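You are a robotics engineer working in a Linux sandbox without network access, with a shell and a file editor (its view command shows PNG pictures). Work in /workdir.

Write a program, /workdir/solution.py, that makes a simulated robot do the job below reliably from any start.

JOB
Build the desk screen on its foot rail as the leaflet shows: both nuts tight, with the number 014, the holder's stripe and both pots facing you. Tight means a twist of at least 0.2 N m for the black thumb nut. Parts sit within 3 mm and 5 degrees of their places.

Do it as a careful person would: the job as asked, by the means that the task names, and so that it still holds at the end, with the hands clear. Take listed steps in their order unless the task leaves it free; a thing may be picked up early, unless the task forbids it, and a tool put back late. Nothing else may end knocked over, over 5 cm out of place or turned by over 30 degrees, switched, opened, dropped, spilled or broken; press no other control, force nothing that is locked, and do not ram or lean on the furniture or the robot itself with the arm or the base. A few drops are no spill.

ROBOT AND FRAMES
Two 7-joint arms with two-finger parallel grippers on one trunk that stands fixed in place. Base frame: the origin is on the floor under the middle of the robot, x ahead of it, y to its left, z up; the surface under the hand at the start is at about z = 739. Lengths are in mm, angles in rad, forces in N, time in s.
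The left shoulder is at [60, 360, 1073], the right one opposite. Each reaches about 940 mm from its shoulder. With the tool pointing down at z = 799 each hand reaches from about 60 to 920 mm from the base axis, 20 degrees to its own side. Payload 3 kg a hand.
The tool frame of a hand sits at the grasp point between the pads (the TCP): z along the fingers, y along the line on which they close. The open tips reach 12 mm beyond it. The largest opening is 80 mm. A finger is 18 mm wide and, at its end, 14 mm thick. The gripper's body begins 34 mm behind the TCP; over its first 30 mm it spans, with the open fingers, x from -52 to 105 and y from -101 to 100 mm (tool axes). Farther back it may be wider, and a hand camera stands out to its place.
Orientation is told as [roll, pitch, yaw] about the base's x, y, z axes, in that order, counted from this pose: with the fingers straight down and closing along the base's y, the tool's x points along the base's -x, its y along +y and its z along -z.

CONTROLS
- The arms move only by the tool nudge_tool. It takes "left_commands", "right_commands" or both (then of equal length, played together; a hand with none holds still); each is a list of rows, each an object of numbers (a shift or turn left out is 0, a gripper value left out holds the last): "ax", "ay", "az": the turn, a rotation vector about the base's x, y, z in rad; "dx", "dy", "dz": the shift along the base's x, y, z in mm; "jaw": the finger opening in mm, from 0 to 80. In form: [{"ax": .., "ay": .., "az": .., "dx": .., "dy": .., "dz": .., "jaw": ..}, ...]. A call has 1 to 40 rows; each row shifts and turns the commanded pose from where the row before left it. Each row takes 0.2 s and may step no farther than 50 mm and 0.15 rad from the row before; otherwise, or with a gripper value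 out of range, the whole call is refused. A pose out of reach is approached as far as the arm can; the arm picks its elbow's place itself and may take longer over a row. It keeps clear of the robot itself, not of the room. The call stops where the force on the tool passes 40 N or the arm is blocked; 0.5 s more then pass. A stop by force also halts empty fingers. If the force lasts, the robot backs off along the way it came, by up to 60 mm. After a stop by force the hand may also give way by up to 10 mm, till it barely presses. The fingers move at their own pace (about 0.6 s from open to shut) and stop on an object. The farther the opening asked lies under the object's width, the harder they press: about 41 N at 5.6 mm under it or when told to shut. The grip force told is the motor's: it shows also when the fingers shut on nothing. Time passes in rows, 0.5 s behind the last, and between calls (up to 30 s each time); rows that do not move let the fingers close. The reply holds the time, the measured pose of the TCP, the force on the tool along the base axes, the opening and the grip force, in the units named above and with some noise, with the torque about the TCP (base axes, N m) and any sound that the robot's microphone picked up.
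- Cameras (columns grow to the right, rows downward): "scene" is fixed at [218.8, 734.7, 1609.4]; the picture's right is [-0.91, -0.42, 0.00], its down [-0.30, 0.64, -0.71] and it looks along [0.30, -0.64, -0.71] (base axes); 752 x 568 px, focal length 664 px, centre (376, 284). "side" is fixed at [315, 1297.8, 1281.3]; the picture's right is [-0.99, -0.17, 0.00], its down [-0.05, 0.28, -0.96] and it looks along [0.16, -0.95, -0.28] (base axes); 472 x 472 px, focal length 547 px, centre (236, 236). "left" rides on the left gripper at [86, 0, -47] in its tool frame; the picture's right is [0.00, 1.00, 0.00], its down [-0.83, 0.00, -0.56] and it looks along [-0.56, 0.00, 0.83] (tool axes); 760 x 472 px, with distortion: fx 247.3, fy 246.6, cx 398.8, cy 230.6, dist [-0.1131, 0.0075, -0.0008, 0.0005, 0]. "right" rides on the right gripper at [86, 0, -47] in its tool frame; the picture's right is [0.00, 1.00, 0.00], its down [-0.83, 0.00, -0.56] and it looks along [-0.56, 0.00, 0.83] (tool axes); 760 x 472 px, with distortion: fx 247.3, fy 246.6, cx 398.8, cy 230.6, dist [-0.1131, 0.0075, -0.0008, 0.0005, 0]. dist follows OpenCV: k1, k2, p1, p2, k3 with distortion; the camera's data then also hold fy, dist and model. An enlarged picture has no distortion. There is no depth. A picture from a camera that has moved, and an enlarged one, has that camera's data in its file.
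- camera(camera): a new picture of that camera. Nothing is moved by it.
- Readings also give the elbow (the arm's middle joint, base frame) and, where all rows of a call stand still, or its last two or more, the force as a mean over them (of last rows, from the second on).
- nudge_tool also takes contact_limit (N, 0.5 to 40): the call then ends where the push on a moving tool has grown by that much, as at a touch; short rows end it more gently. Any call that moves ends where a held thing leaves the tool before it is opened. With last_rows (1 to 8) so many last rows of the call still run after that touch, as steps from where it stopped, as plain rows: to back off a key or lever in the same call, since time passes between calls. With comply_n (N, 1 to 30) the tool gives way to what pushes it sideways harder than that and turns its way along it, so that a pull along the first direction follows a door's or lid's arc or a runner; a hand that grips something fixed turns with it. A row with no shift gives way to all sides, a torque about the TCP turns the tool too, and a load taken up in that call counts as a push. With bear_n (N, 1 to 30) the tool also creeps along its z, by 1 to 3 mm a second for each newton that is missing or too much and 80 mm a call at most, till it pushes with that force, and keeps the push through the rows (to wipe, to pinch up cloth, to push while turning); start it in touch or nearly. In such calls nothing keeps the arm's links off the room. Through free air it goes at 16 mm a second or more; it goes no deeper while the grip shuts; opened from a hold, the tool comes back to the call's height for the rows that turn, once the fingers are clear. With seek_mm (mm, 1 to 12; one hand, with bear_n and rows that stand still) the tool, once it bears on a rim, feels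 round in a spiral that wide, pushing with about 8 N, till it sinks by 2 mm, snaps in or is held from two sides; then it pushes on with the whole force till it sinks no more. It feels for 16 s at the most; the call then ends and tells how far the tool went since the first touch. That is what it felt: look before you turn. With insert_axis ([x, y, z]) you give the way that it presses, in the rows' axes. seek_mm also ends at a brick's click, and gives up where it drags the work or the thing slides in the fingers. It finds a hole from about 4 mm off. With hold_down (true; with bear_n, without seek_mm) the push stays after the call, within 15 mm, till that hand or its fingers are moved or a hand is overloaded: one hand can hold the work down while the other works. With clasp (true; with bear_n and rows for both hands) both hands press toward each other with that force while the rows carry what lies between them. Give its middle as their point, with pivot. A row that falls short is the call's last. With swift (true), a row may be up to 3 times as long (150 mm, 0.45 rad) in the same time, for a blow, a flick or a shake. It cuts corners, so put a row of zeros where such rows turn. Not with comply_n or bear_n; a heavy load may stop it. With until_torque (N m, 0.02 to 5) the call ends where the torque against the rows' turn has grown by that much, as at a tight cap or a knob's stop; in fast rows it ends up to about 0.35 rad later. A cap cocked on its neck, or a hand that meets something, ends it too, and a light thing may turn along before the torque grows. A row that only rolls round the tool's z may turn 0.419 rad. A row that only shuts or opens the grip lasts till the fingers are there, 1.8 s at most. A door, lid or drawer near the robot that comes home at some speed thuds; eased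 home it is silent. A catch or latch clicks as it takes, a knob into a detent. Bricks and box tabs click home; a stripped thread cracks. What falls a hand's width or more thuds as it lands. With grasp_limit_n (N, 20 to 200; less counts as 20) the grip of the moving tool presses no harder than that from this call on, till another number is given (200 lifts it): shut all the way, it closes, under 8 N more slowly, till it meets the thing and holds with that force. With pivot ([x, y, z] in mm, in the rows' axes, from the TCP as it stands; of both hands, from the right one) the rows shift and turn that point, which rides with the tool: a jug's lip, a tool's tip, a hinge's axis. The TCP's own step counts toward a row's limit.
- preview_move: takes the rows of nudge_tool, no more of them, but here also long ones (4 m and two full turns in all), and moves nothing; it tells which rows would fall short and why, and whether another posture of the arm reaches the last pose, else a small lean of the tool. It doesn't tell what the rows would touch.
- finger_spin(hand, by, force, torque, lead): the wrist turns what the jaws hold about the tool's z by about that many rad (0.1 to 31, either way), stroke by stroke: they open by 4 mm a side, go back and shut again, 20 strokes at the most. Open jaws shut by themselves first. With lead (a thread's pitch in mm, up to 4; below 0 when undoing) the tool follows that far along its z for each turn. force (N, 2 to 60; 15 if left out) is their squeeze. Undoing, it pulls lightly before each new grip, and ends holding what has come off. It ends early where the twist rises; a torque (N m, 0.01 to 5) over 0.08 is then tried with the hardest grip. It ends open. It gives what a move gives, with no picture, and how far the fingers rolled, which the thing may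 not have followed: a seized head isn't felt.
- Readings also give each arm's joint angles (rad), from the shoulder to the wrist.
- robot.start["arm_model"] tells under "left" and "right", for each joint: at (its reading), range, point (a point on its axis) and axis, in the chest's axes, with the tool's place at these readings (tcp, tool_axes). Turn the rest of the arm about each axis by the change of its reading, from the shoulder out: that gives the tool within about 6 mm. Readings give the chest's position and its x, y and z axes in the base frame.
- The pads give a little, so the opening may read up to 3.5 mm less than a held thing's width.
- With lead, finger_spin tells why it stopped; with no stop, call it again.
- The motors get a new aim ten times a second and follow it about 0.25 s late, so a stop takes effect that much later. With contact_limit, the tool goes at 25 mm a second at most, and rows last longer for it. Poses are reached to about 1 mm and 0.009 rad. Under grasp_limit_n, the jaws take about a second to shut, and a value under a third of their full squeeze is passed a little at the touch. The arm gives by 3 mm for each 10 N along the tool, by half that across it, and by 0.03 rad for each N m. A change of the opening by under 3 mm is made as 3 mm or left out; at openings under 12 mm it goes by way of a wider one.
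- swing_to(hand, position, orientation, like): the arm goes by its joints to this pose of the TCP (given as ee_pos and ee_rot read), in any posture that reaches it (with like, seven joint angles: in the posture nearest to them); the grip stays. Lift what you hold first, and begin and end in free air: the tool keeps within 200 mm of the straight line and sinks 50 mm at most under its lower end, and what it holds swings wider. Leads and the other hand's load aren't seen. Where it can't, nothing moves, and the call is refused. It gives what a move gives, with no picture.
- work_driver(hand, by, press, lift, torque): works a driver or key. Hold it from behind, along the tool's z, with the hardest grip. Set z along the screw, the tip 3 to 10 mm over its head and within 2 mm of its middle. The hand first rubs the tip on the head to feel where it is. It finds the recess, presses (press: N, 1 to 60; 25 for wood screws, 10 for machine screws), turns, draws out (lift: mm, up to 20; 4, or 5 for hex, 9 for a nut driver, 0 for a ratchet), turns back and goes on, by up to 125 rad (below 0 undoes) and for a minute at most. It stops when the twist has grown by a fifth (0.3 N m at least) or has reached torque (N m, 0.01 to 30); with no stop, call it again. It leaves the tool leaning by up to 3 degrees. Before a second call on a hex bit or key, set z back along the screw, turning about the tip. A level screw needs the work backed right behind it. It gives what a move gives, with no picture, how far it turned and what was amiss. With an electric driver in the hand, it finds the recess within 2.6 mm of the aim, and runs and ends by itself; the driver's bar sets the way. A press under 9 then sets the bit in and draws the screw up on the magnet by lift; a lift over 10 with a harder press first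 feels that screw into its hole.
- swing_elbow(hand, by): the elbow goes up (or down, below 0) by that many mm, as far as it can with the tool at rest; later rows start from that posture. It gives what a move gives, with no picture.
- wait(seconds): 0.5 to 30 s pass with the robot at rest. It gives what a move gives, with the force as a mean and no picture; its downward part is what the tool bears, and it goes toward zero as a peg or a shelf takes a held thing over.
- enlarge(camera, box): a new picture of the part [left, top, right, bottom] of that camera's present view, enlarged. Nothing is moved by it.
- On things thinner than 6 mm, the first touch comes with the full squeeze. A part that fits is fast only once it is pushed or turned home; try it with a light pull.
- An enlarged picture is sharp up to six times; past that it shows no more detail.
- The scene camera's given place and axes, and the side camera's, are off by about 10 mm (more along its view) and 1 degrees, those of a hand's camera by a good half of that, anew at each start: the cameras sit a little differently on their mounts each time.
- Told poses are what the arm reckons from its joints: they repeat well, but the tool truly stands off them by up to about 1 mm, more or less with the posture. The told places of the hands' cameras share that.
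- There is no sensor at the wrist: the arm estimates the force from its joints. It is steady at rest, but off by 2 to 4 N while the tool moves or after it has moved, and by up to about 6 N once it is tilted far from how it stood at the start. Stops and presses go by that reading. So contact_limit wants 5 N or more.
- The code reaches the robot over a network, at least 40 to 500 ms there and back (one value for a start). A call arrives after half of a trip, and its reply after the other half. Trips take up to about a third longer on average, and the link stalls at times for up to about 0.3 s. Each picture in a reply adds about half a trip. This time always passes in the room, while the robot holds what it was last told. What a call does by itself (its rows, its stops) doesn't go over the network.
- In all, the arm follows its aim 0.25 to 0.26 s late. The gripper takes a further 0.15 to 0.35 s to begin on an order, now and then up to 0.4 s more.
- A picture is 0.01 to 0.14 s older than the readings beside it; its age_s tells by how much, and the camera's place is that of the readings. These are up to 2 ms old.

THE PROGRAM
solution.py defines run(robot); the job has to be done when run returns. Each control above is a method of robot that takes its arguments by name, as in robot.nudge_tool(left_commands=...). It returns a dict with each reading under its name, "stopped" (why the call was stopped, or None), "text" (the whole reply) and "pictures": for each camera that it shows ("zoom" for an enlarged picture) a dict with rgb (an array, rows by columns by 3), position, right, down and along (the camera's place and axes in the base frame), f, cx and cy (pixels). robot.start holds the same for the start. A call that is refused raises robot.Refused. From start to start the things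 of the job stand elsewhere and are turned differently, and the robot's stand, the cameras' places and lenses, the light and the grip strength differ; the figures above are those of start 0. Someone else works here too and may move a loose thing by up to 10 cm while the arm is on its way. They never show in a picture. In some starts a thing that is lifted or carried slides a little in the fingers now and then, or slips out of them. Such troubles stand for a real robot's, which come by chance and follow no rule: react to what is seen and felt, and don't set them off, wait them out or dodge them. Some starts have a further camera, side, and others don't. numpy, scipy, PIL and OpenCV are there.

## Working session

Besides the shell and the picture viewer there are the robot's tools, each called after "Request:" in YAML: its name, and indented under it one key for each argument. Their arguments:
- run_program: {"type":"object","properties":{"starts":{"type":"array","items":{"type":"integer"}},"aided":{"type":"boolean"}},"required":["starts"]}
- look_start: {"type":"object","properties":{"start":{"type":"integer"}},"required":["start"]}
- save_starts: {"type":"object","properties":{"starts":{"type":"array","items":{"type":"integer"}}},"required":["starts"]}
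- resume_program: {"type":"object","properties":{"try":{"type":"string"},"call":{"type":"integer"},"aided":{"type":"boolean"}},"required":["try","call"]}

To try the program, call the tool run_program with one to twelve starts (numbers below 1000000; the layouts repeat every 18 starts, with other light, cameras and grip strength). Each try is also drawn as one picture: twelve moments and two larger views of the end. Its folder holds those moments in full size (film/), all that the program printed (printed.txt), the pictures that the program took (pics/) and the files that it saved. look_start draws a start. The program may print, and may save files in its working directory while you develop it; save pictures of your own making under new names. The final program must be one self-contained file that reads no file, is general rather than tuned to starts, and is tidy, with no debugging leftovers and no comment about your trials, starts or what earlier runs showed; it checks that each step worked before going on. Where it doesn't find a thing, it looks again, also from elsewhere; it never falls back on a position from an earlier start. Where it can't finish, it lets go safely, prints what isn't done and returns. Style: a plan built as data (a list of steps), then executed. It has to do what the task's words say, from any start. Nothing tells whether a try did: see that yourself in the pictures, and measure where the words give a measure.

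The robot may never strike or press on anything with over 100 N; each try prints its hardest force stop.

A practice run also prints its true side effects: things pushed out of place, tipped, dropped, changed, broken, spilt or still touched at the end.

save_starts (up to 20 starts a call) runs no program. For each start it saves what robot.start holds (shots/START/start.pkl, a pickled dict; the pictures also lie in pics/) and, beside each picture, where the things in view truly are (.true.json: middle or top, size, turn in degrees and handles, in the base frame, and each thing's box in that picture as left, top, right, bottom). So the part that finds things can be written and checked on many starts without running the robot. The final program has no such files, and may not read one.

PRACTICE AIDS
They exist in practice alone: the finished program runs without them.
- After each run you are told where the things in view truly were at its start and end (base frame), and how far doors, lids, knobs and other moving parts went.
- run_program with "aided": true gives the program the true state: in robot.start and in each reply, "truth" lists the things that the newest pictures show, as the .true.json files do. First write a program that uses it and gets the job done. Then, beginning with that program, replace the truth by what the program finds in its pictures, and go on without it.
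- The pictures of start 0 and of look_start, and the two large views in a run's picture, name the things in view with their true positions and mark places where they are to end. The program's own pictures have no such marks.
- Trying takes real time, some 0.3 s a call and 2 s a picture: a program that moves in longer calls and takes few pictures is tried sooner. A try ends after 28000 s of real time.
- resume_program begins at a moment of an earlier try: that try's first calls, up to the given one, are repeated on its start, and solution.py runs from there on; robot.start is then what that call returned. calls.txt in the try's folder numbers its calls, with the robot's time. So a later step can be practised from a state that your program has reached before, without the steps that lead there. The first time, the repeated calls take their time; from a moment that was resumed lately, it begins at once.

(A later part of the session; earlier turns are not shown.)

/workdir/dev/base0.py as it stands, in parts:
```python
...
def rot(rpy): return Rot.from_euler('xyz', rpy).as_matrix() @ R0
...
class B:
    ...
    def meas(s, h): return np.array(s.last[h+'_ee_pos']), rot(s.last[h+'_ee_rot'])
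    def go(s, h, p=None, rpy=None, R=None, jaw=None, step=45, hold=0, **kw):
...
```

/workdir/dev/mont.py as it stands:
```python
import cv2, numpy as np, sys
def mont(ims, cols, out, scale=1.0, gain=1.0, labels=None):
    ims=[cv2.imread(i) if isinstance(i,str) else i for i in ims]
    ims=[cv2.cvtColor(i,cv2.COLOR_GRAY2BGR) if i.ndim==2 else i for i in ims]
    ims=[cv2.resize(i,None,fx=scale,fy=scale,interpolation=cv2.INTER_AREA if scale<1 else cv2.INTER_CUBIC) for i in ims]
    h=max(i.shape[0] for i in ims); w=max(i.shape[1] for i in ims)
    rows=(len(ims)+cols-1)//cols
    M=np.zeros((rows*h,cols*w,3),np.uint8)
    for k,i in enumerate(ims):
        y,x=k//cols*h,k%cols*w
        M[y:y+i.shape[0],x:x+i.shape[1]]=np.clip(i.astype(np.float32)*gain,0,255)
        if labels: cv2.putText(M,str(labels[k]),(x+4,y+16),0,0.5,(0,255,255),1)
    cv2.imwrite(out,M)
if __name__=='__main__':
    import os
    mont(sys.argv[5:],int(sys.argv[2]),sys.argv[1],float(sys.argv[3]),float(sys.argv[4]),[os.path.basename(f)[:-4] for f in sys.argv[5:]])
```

View /workdir/tmp/a.png

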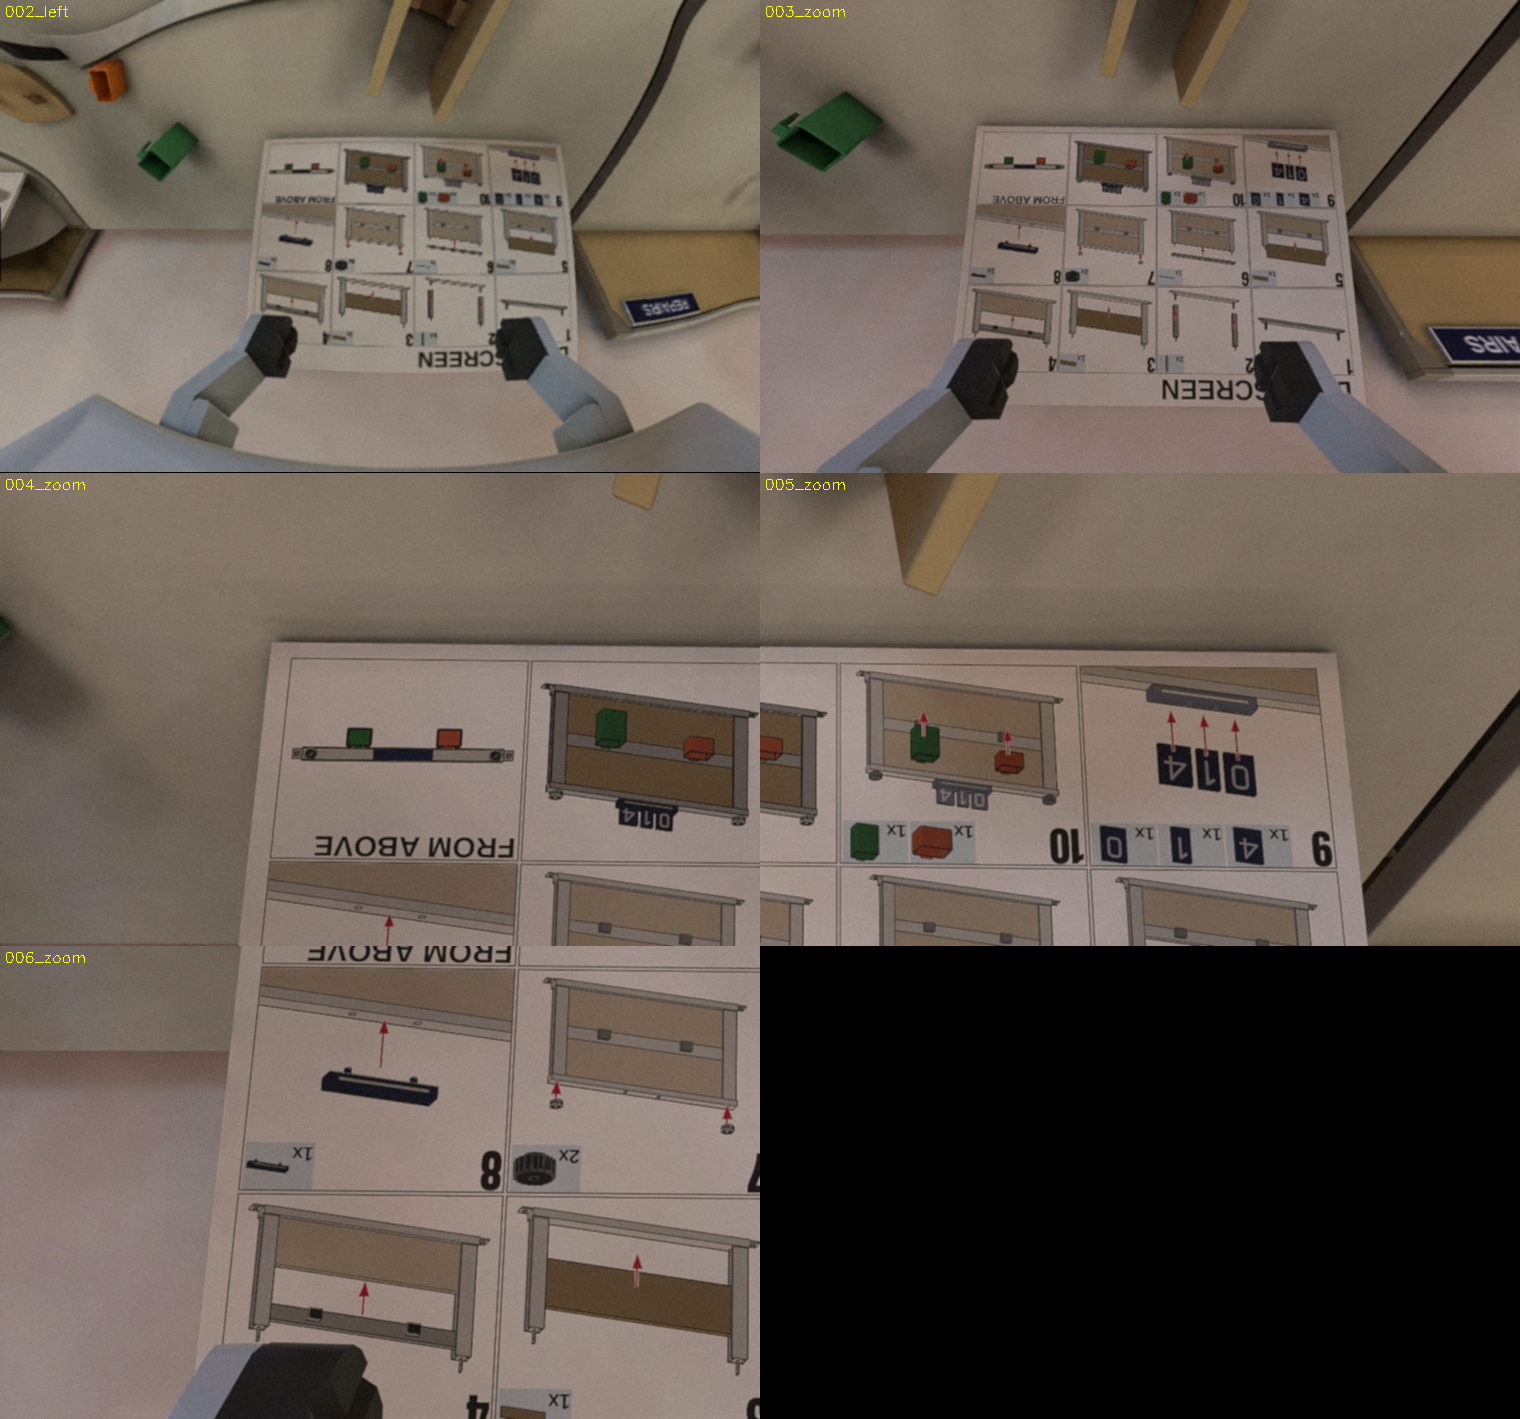

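```bash
cd /workdir; cat >> dev/base0.py <<'EOF'
    def zoom_at(s, h, P, size):
        """enlarged picture round base point P, size mm wide"""
        p, R = s.meas(h)
        C = p + R @ np.array([86, 0, -47.])
        ax = np.array([[0,1,0],[-0.8253,0,-0.5646],[-0.5646,0,0.8253]]) @ R.T
        q = ax @ (np.array(P,float) - C)
        x, y = q[0]/q[2], q[1]/q[2]; r2 = x*x+y*y; k = 1-0.1131*r2+0.0075*r2*r2
        u, v = 398.8+247.3*x*k, 230.6+246.6*y*k
        w = size/np.linalg.norm(q)*247/2; hh = w*472/760
        box = [int(max(0,u-w)), int(max(0,v-hh)), int(min(760,u+w)), int(min(472,v+hh))]
        return s.r.enlarge(camera=h, box=box)
    def view(s, h, P, dist, yaw, size, pitch=0., off=0.3, **kw):
        """camera dist mm from P; P seen `off` rad from the optical axis toward the tool's z"""
        R = rot([0, pitch, yaw])
        a = 0.6 - off
        d = R @ np.array([-np.sin(a), 0, np.cos(a)])
        C = np.array(P, float) - dist*d
        s.go(h, C - R @ np.array([86,0,-47.]), R=R, **kw)
        return s.zoom_at(h, P, size)
EOF
cat dev/base0.py > solution.py; cat >> solution.py <<'EOF'
def run(robot):
    b = B(robot)
    print(robot.start['truth'])
    log=[]
    def V(*a, **k):
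        r=b.view(*a, **k); print(a, r['text'][:60])
    b.go('right',[450,-400,1200])
    # posts
    V('right',[442,-432,980],160,0,70)
    V('right',[442,-432,980],160,1.2,70, off=0)
    V('right',[442,-432,870],330,-0.6,400, off=0, pitch=-0.2)
    V('right',[587,-538,980],160,0,70,off=0.6)
    b.go('right',[650,-300,1100],[0,0,0])
    V('right',[678,-340,755],200,0,60)
    V('right',[785,-410,765],220,0.5,110,off=0.1)
    b.go('right',[600,-200,1100],[0,0,0])
    V('right',[600,-230,765],220,0.0,130,off=0)
    V('right',[500,-130,765],220,0.0,130,off=0)
    V('right',[350,-150,765],220,0.0,200,off=0.5)
    V('right',[350,-150,765],220,0.0,200,off=0, pitch=-0.2)
    b.go('right',[450,-300,1150],[0,0,0])
    V('left',[357,83,776],240,0.0,220,off=0)
    V('left',[357,83,776],240,0.0,220,off=0.6)
    V('left',[590,130,765],220,0.0,130,off=0.3)
    V('left',[520,0,750],400,0.0,600,off=0.5)
    V('left',[600,260,790],400,0.0,500,off=0.3)
EOF
```

```text
(no output)
```

Request:
run_program:
  starts: [4]
  aided: true

```text
start 4: the program ran to its end; ended at 45 s after 34 calls; force stops 0; side effects: none; picture: runs/005_start4/film.png
truly, at the start (base frame, mm): grooved post middle [442.0, -432.0, 870.0], turned 161.0 degrees; grooved post middle [587.0, -538.0, 870.0], turned -87.0 degrees; cloth panel middle [612.0, 294.0, 802.0], turned -10.0 degrees; cloth panel middle [600.0, 225.0, 802.0], turned -10.0 degrees; pocket rail middle [515.0, -35.0, 761.0], turned -107.0 degrees; green pen cup middle [316.0, -464.0, 783.0], turned -46.0 degrees; orange clip caddy middle [785.0, -410.0, 765.0], turned -131.0 degrees; top rail middle [397.0, -99.0, 753.0], turned -97.0 degrees; blue number holder middle [325.0, -150.0, 764.0], turned -99.0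 degrees; figure zero tile middle [357.0, 83.0, 776.0], turned -104.0 degrees; figure one tile middle [342.0, 25.0, 776.0], turned -104.0 degrees; figure four tile middle [372.0, 147.0, 776.0], turned -104.0 degrees; black thumb nut middle [678.0, -340.0, 754.0], turned -63.0 degrees; black thumb nut middle [735.0, -252.0, 754.0], turned -68.0 degrees; post board middle [591.0, -439.0, 761.0], turned -97.0 degrees; tile stand middle [357.0, 83.0, 753.0], turned -104.0 degrees
truly, at the end (base frame, mm): grooved post middle [442.0, -432.0, 870.0], turned 161.0 degrees; grooved post middle [587.0, -538.0, 870.0], turned -87.0 degrees; cloth panel middle [612.0, 294.0, 802.0], turned -10.0 degrees; cloth panel middle [600.0, 225.0, 802.0], turned -10.0 degrees; pocket rail middle [515.0, -35.0, 761.0], turned -107.0 degrees; green pen cup middle [316.0, -464.0, 783.0], turned -46.0 degrees; orange clip caddy middle [785.0, -410.0, 765.0], turned -131.0 degrees; top rail middle [397.0, -99.0, 753.0], turned -97.0 degrees; blue number holder middle [325.0, -150.0, 764.0], turned -99.0 degrees; figure zero tile middle [357.0, 83.0, 776.0], turned -104.0 degrees; figure one tile middle [342.0, 25.0, 776.0], turned -104.0 degrees; figure four tile middle [372.0, 147.0, 776.0], turned -104.0 degrees; black thumb nut middle [678.0, -340.0, 754.0], turned -63.0 degrees; black thumb nut middle [735.0, -252.0, 754.0], turned -68.0 degrees; panel stand middle [606.0, 259.0, 762.0], turned -100.0 degrees; holder rest middle [325.0, -150.0, 754.0], turned -99.0 degrees
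ot_top_z': [746.0, 760.0]}, {'name': 'blue number holder', 'centre': [325.0, -150.0, 764.0], 'size': [132.0, 24.0, 27.0], 'yaw': -99.0, 'tilt': 0, 'foot_top_z': [751.0, 778.0]}, {'name': 'figure zero tile', 'centre': [357.0, 83.0, 776.0], 'size': [36.0, 6.0, 52.0], 'yaw': -104.0, 'tilt': 0, 'foot_top_z': [750.0, 802.0]}, {'name': 'figure one tile', 'centre': [342.0, 25.0, 776.0], 'size': [26.0, 6.0, 52.0], 'yaw': -104.0, 'tilt': 0, 'foot_top_z': [750.0, 802.0]}, {'name': 'figure four tile', 'centre': [372.0, 147.0, 776.0], 'size': [40.0, 6.0, 52.0], 'yaw': -104.0, 'tilt': 0, 'foot_top_z': [750.0, 802.0]}, {'name': 'black thumb nut', 'centre': [678.0, -340.0, 754.0], 'size': [28.0, 28.0, 16.0], 'yaw': -63.0, 'tilt': 0, 'foot_top_z': [746.0, 762.0]}, {'name': 'black thumb nut', 'centre': [735.0, -252.0, 754.0], 'size': [28.0, 28.0, 16.0], 'yaw': -68.0, 'tilt': 0, 'foot_top_z': [746.0, 762.0]}, {'name': 'post board', 'centre': [591.0, -439.0, 761.0], 'size': [140.0, 70.0, 30.0], 'yaw': -97.0, 'tilt': 0, 'foot_top_z': [746.0, 776.0]}, {'name': 'tile stand', 'centre': [357.0, 83.0, 753.0], 'size': [190.0, 36.0, 15.0], 'yaw': -104.0, 'tilt': 0, 'foot_top_z': [746.0, 761.0]}]
('right', [442, -432, 980], 160, 0, 70) 6.84 times; it has an f, cx and cy of its own
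('right', [442, -432, 980], 160, 1.2, 70) 6.98 times; it has an f, cx and cy of its own
('right', [442, -432, 870], 330, -0.6, 400) 2.39 times; it has an f, cx and cy of its own
('right', [587, -538, 980], 160, 0, 70) 5.97 times; it has an f, cx and cy of its own
('right', [678, -340, 755], 200, 0, 60) 8.71 times; it has an f, cx and cy of its own
('right', [785, -410, 765], 220, 0.5, 110) 6.13 times; it has an f, cx and cy of its own
('right', [600, -230, 765], 220, 0.0, 130) 5.11 times; it has an f, cx and cy of its own
('right', [500, -130, 765], 220, 0.0, 130) 5.16 times; it has an f, cx and cy of its own
('right', [350, -150, 765], 220, 0.0, 200) 2.86 times; it has an f, cx and cy of its own
('right', [350, -150, 765], 220, 0.0, 200) 3.28 times; it has an f, cx and cy of its own
('left', [357, 83, 776], 240, 0.0, 220) 3.22 times; it has an f, cx and cy of its own
('left', [357, 83, 776], 240, 0.0, 220) 2.62 times; it has an f, cx and cy of its own
('left', [590, 130, 765], 220, 0.0, 130) 4.98 times; it has an f, cx and cy of its own
('left', [520, 0, 750], 400, 0.0, 600) 1.59 times; it has an f, cx and cy of its own
('left', [600, 260, 790], 400, 0.0, 500) 2.18 times; it has an f, cx and cy of its own
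```

```bash
cd /workdir; F=(runs/005_start4/pics/*zoom.png); python3 dev/mont.py tmp/a.png 2 1 1.6 ${F[@]:0:8};  python3 dev/mont.py tmp/b.png 2 1 1.6 ${F[@]:8:8}
```

```text
(no output)
```

View /workdir/tmp/a.png

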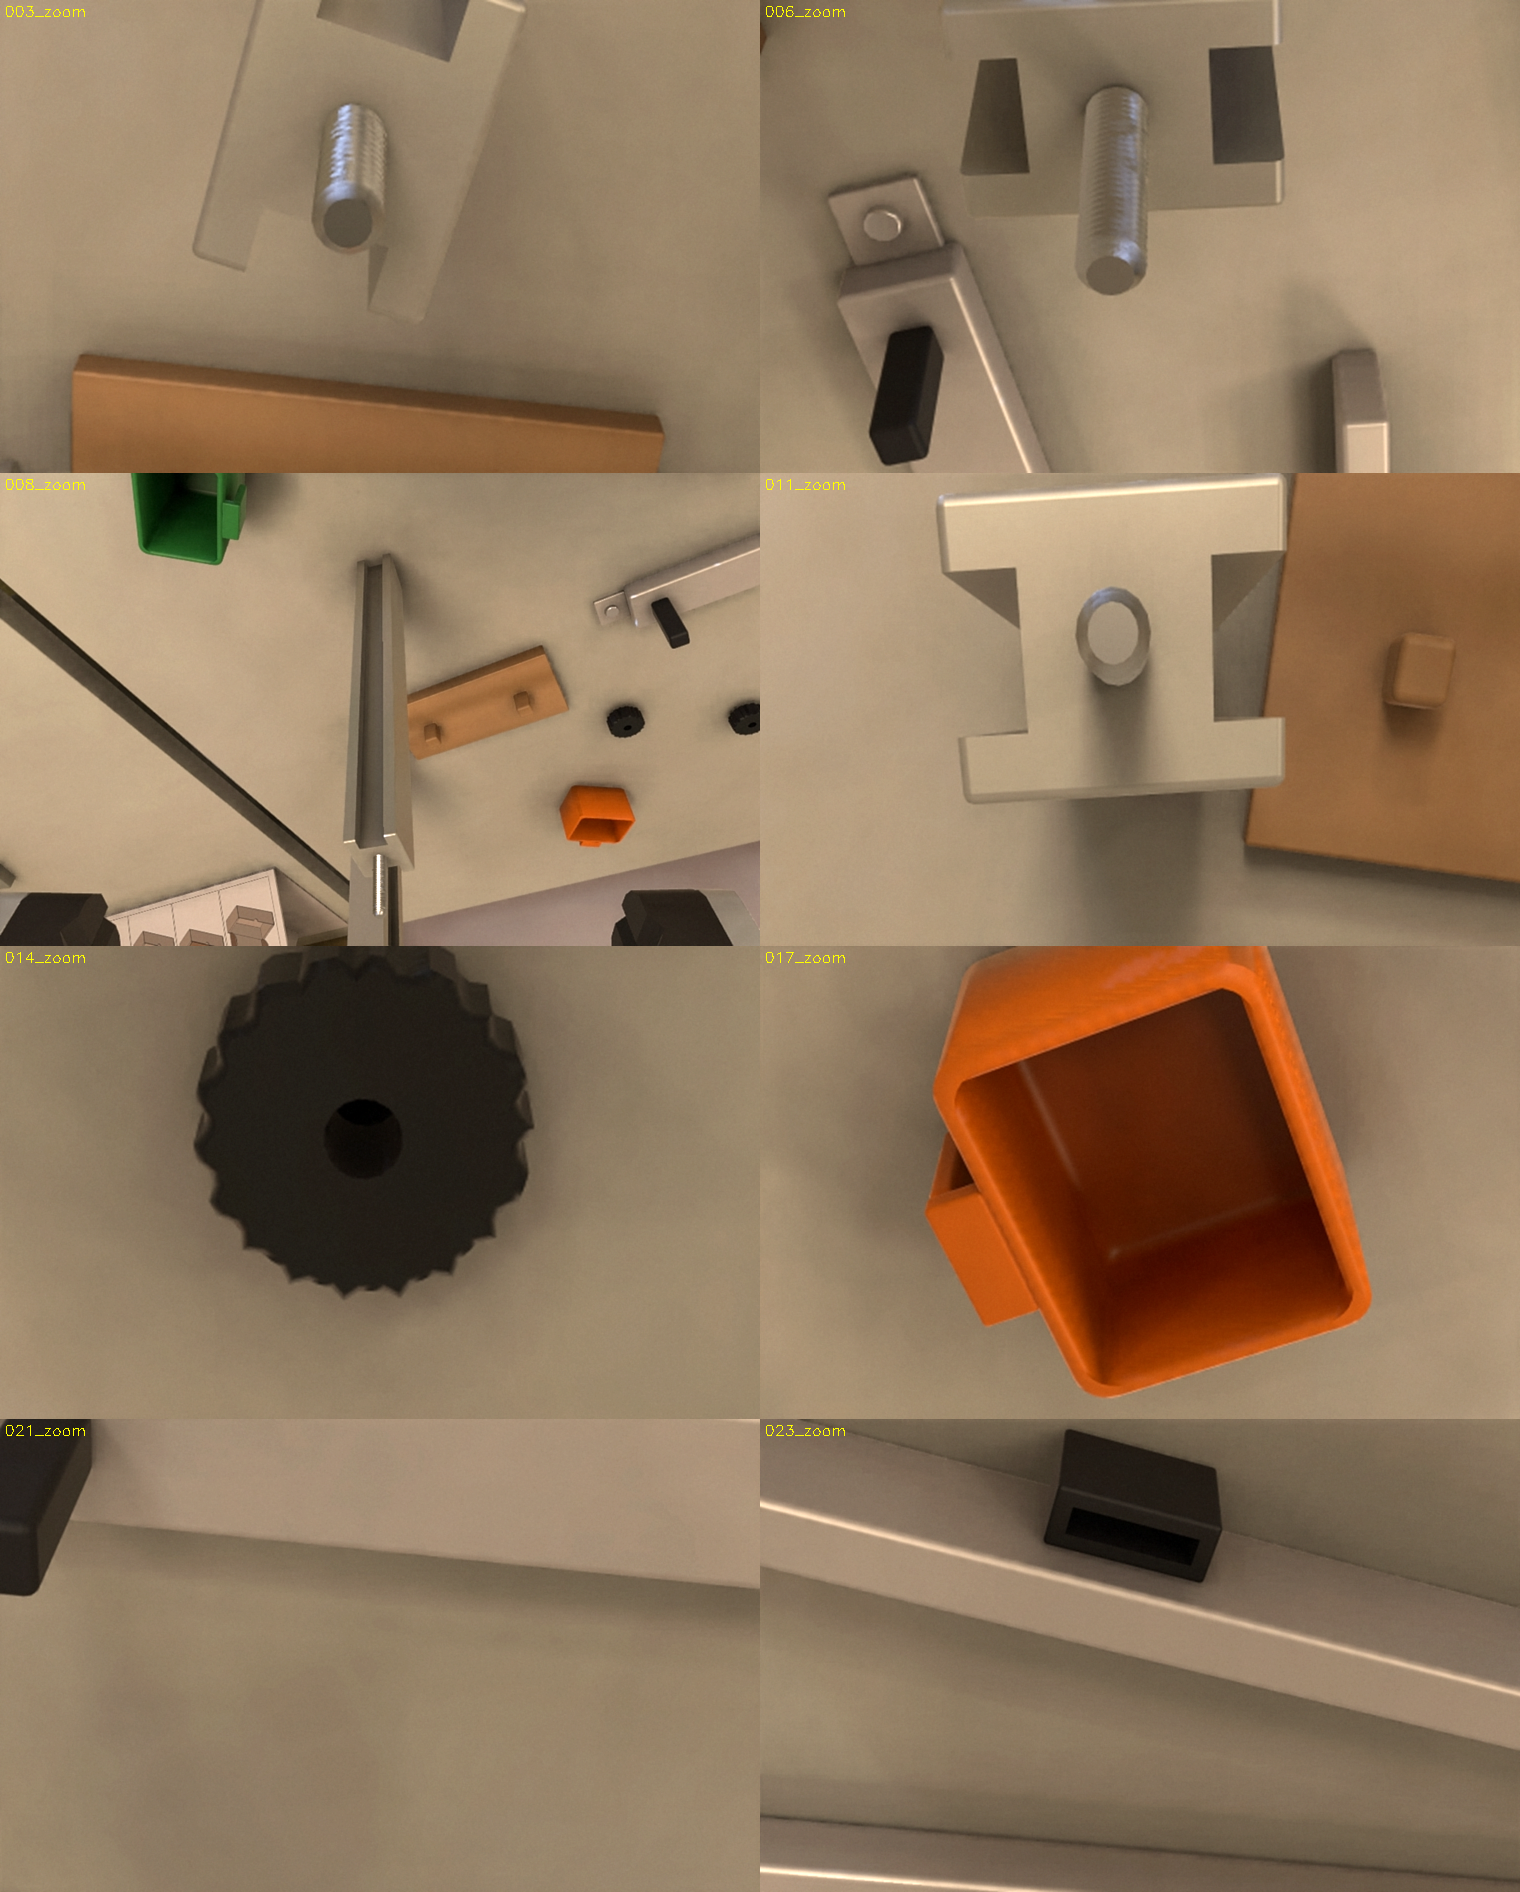

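View /workdir/tmp/b.png

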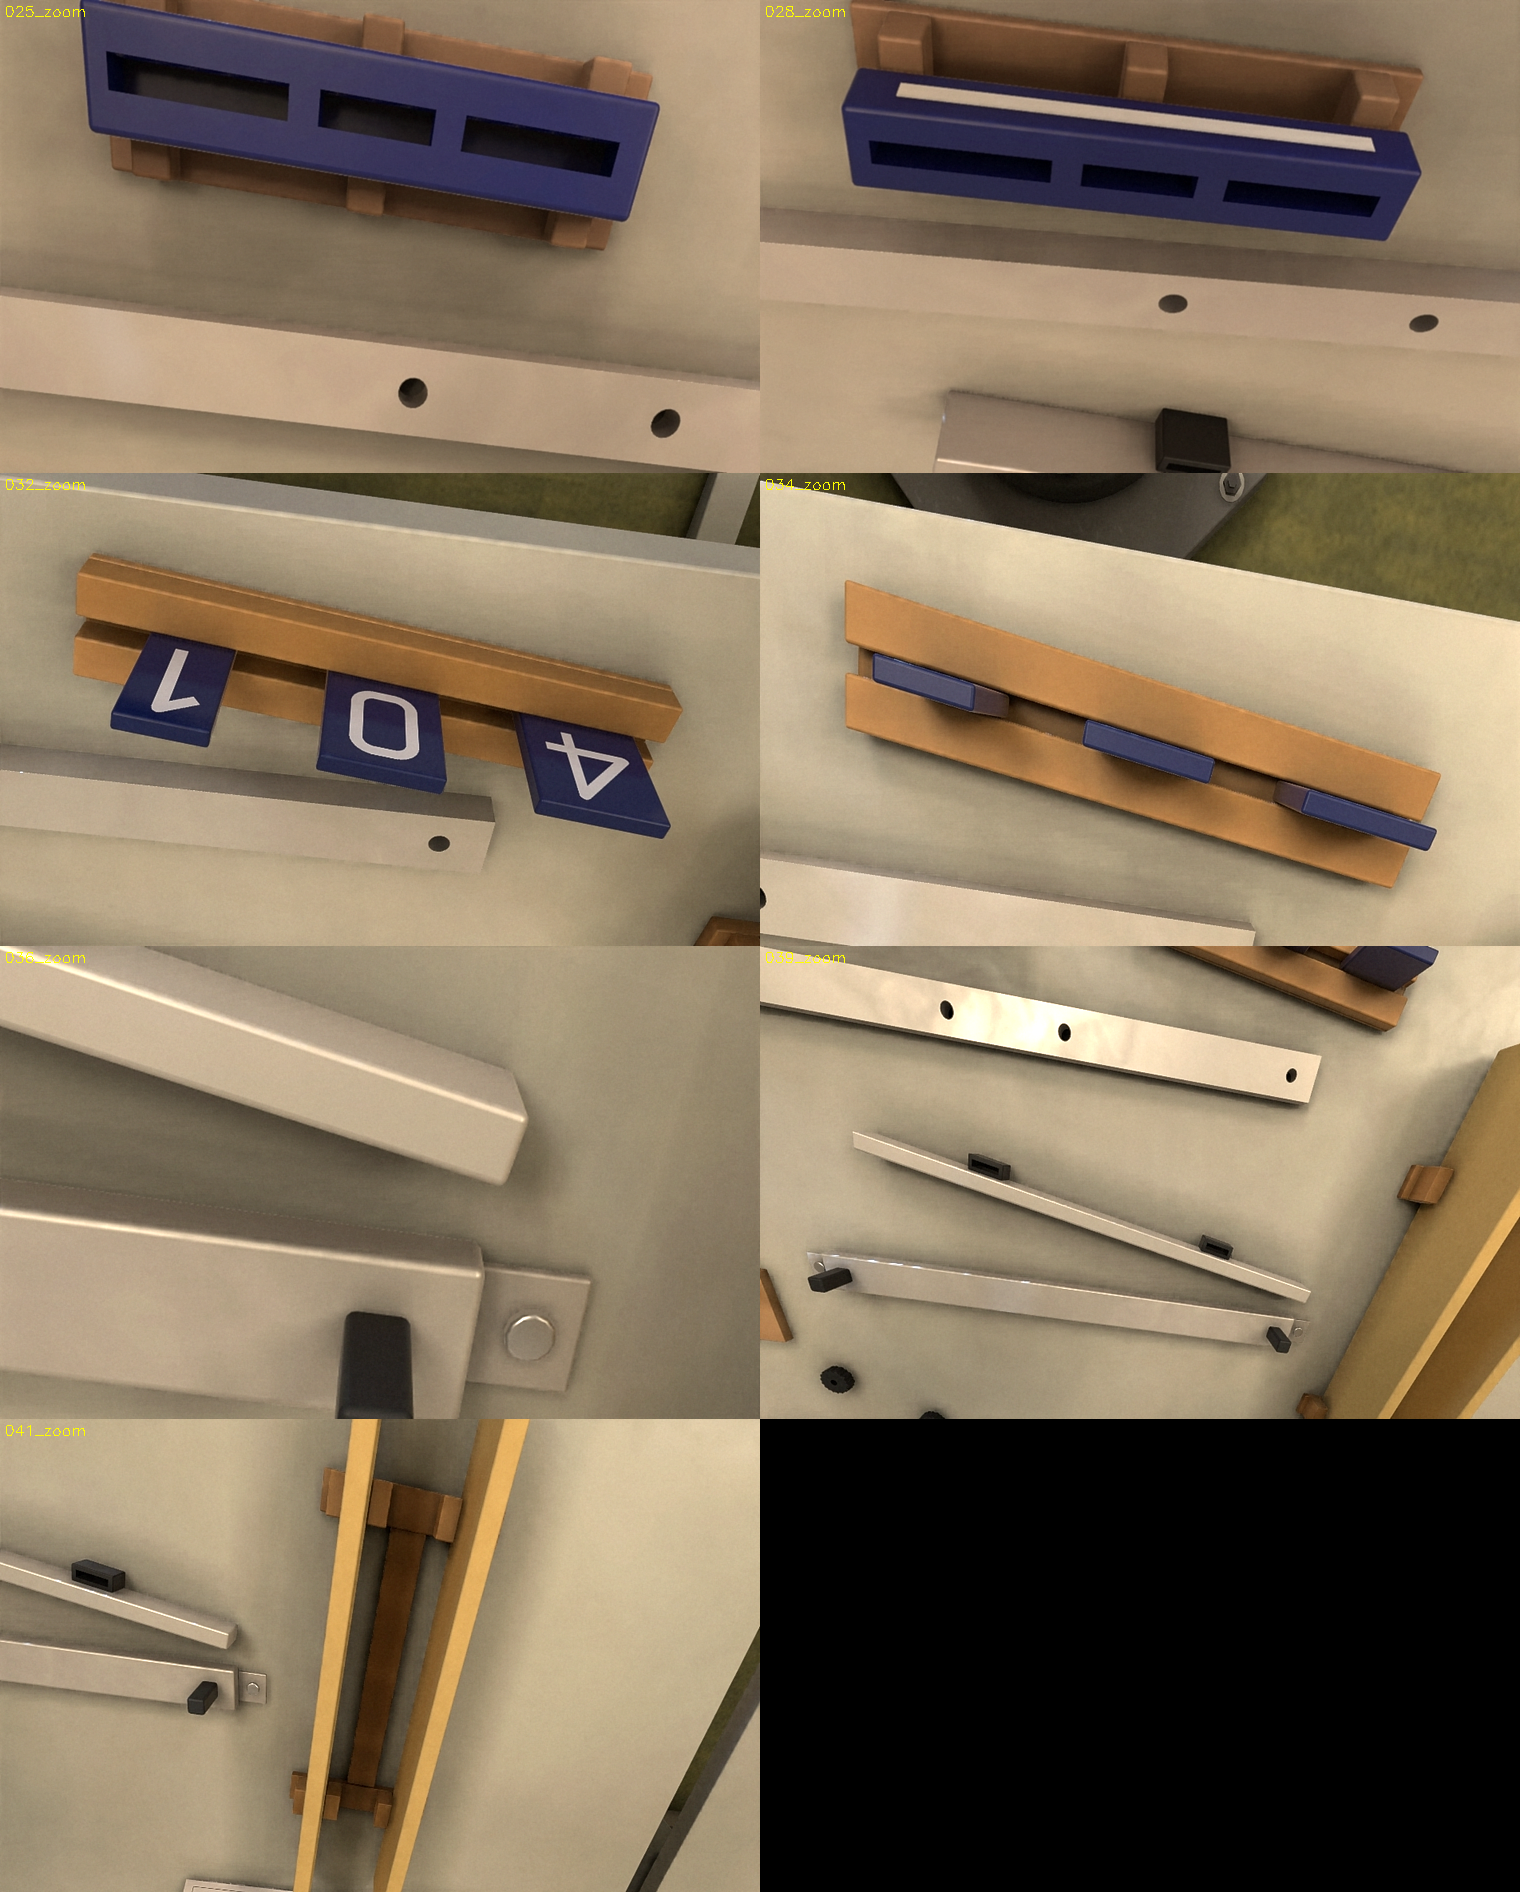

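```bash
cd /workdir
cat dev/base0.py > solution.py; cat >> solution.py <<'EOF'
def run(robot):
    b = B(robot); T0=time.time()
    def P(tag, h='left'):
        p,R=b.meas(h)
        print(tag, 't',b.last['t'], 'real %.1f'%(time.time()-T0), 'err',np.round(p-b.p[h],1), np.round(Rot.from_matrix(R@b.R[h].T).as_rotvec(),4), 'q',b.last[h+'_joint angles'],'el',b.last[h+'_elbow'],'F',b.last[h+'_ft_force'])
    b.go('left',[550,200,1100],[0,0,0]); P('a')
    b.last=robot.wait(seconds=0.5); P('w')
    b.last=robot.wait(seconds=2); P('w')
    for i in range(4):
        b.go('left',b.p['left']+[0.3,0,0]); P('x+.3')
    for i in range(3):
        b.go('left',b.p['left']+[0,-0.3,0]); P('y-.3')
    for i in range(4):
        b.go('left',R=Rot.from_rotvec([0,0,0.002]).as_matrix()@b.R['left']); P('yaw+.002')
    for i in range(3):
        b.go('left',R=Rot.from_rotvec([0,0,-0.002]).as_matrix()@b.R['left']); P('yaw-.002')
    for i in range(3):
        b.go('left',R=Rot.from_rotvec([0.002,0,0]).as_matrix()@b.R['left']); P('roll+.002')
    b.go('left',[500,150,1100],[0,0,0]); P('b')
    b.go('left',[500,150,1100],[0,-1.5,0]); P('horiz')
    b.go('left',[500,150,1100],[0,0,0]); P('b')
    b.go('left',[500,150,1100],[0.7,0,0]); P('roll')
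    b.go('left',[500,150,1100],[-0.7,0,0]); P('roll')
    b.go('left',[500,150,1100],[0,0,0]); P('b')
    print(robot.preview_move(left_commands=[{'dx':200,'dz':50},{'dx':200},{'az':3.0}]))
    print(robot.preview_move(left_commands=[{'az':2.0},{'az':2.0}])['text'])
    print(robot.preview_move(left_commands=[{'dy':-400}])['text'])
    b.last=robot.swing_to(hand='left',position=[450,400,1150],orientation=[0,0,1.0]); print(b.last['text'][:300]); P('swing')
    b.p['left'],b.R['left']=np.array([450,400,1150.]),rot([0,0,1.0])
    b.go('left',b.p['left']+[10,0,0]); P('after')
    b.go('left',[500,200,1100],[0,0,0]); P('b')
    # look at the left hand from the right one
    b.go('right',[500,-150,1100],[0,0,1.57]); 
    b.go('right',R=Rot.from_rotvec([0.9,0,0]).as_matrix()@b.R['right']); P('r','right')
    b.zoom_at('right',[500,200,1200],500); P('pic')
    b.zoom_at('right',[500,200,1140],280); P('pic')
    b.go('left',[500,200,1100],[0,0,-1.57]); P('b')
    b.zoom_at('right',[500,200,1200],500); P('pic')
    b.zoom_at('right',[500,200,1140],280); P('pic')
    b.go('left',[500,200,1100],[0,0,0]); b.go('left',[500,200,1100],[0,0,1.57]); P('b')
    b.zoom_at('right',[500,200,1140],280); P('pic')
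    robot.enlarge(camera='left',box=[150,290,350,414]);robot.enlarge(camera='left',box=[440,290,640,414]); robot.enlarge(camera='left',box=[130,140,660,472]); P('pic3')
EOF
```

```text
(no output)
```

Request:
run_program:
  starts: [4]

```text
start 4: the program ran to its end; ended at 64 s after 45 calls; force stops 0; side effects: none; picture: runs/006_start4/film.png
truly, at the start (base frame, mm): grooved post middle [442.0, -432.0, 870.0], turned 161.0 degrees; grooved post middle [587.0, -538.0, 870.0], turned -87.0 degrees; cloth panel middle [612.0, 294.0, 802.0], turned -10.0 degrees; cloth panel middle [600.0, 225.0, 802.0], turned -10.0 degrees; pocket rail middle [515.0, -35.0, 761.0], turned -107.0 degrees; green pen cup middle [316.0, -464.0, 783.0], turned -46.0 degrees; orange clip caddy middle [785.0, -410.0, 765.0], turned -131.0 degrees; top rail middle [397.0, -99.0, 753.0], turned -97.0 degrees; blue number holder middle [325.0, -150.0, 764.0], turned -99.0 degrees; figure zero tile middle [357.0, 83.0, 776.0], turned -104.0 degrees; figure one tile middle [342.0, 25.0, 776.0], turned -104.0 degrees; figure four tile middle [372.0, 147.0, 776.0], turned -104.0 degrees; black thumb nut middle [678.0, -340.0, 754.0], turned -63.0 degrees; black thumb nut middle [735.0, -252.0, 754.0], turned -68.0 degrees; post board middle [591.0, -439.0, 761.0], turned -97.0 degrees; tile stand middle [357.0, 83.0, 753.0], turned -104.0 degrees
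truly, at the end (base frame, mm): grooved post middle [442.0, -432.0, 870.0], turned 161.0 degrees; grooved post middle [587.0, -538.0, 870.0], turned -87.0 degrees; cloth panel middle [612.0, 294.0, 802.0], turned -10.0 degrees; cloth panel middle [600.0, 225.0, 802.0], turned -10.0 degrees; pocket rail middle [515.0, -35.0, 761.0], turned -107.0 degrees; green pen cup middle [316.0, -464.0, 783.0], turned -46.0 degrees; orange clip caddy middle [785.0, -410.0, 765.0], turned -131.0 degrees; top rail middle [397.0, -99.0, 753.0], turned -97.0 degrees; blue number holder middle [325.0, -150.0, 764.0], turned -99.0 degrees; figure zero tile middle [357.0, 83.0, 776.0], turned -104.0 degrees; figure one tile middle [342.0, 25.0, 776.0], turned -104.0 degrees; figure four tile middle [372.0, 147.0, 776.0], turned -104.0 degrees; black thumb nut middle [678.0, -340.0, 754.0], turned -63.0 degrees; black thumb nut middle [735.0, -252.0, 754.0], turned -68.0 degrees; panel stand middle [606.0, 259.0, 762.0], turned -100.0 degrees; holder rest middle [325.0, -150.0, 754.0], turned -99.0 degrees
ould fall short: row 1 (row 1: the arm would meet the other arm; short by 25.0 mm and 0.0 rad; no clear posture reaches the last pose from here; it does with the tool turned by [-0.262, 0.0, 0.0] rad about the base axes)
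t: 41.9
left_ee_pos: [449.8, 400.0, 1149.9]
left_ee_rot: [0.0, -0.003, 1.002]
left_ft_force: [0.0, -2.8, 0.3]
left_torque: [0.38, -0.2, 0.1]
left_gripper_width: 80.0
left_grip_force: 0.1
left_joint angles: [0.782, -0.724, -0.693, 2.365, -0.449, 1.391, 1.312]
left_elbow: [-18.0, 511.0, 1352.0]
right_
swing t 41.9 real 20.2 err [-50.2 250.   49.9] [ 0.0015 -0.0027  1.002 ] q [0.782, -0.724, -0.693, 2.365, -0.449, 1.391, 1.312] el [-18.0, 511.0, 1352.0] F [0.0, -2.8, 0.3]
after t 42.9 real 20.8 err [-0.4  0.   0.2] [ 0.0025 -0.0016  0.002 ] q [0.796, -0.691, -0.71, 2.34, -0.44, 1.381, 1.3] el [-8.8, 507.0, 1355.9] F [-1.2, -1.9, -1.5]
b t 45.3 real 21.7 err [0.1 0.1 0. ] [ 0.002  0.002 -0.002] q [1.292, -0.407, -0.853, 2.265, -0.33, 1.175, 0.611] el [99.0, 448.8, 1385.2] F [-0.4, -0.5, 1.3]
r t 50.6 real 24.1 err [-0.1 -0.4  0.5] [ 0.004  -0.0037  0.0038] q [0.374, -0.26, -0.173, 2.419, 1.023, 1.051, -1.95] el [63.3, -374.0, 1399.1] F [2.1, 0.2, -2.8]
pic t 50.6 real 25.3 err [-0.2  0.2  0.2] [0.    0.002 0.   ] q [1.29, -0.408, -0.852, 2.267, -0.33, 1.173, 0.613] el [99.0, 449.9, 1385.1] F [-0.8, -1.9, 0.2]
pic t 50.6 real 26.7 err [-0.2  0.2  0.2] [0.    0.002 0.   ] q [1.29, -0.408, -0.852, 2.267, -0.33, 1.173, 0.613] el [99.0, 449.9, 1385.1] F [-0.8, -1.9, 0.2]
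b t 54.6 real 28.1 err [ 0.1 -0.1  0.5] [ 0.003 -0.002 -0.003] q [1.602, -0.625, -1.075, 2.246, -0.571, 1.278, -0.77] el [136.9, 510.0, 1352.2] F [-1.4, -1.8, -0.1]
pic t 54.6 real 29.1 err [ 0.1 -0.1  0.5] [ 0.003 -0.002 -0.003] q [1.602, -0.625, -1.075, 2.246, -0.571, 1.278, -0.77] el [136.9, 510.0, 1352.2] F [-1.4, -1.8, -0.1]
pic t 54.6 real 29.9 err [ 0.1 -0.1  0.5] [ 0.003 -0.002 -0.003] q [1.602, -0.625, -1.075, 2.246, -0.571, 1.278, -0.77] el [136.9, 510.0, 1352.2] F [-1.4, -1.8, -0.1]
b t 61.9 real 32.6 err [ 0.2 -1.   0.1] [ 0.004 -0.    -0.001] q [0.984, -0.314, -0.585, 2.276, -0.192, 1.138, 2.073] el [80.0, 412.1, 1395.1] F [-1.4, -1.9, -0.7]
pic t 61.9 real 33.8 err [ 0.2 -1.   0.1] [ 0.004 -0.    -0.001] q [0.984, -0.314, -0.585, 2.276, -0.192, 1.138, 2.073] el [80.0, 412.1, 1395.1] F [-1.4, -1.9, -0.7]
pic3 t 61.9 real 37.1 err [ 0.2 -1.   0.1] [ 0.004 -0.    -0.001] q [0.984, -0.314, -0.585, 2.276, -0.192, 1.138, 2.073] el [80.0, 412.1, 1395.1] F [-1.4, -1.9, -0.7]
```

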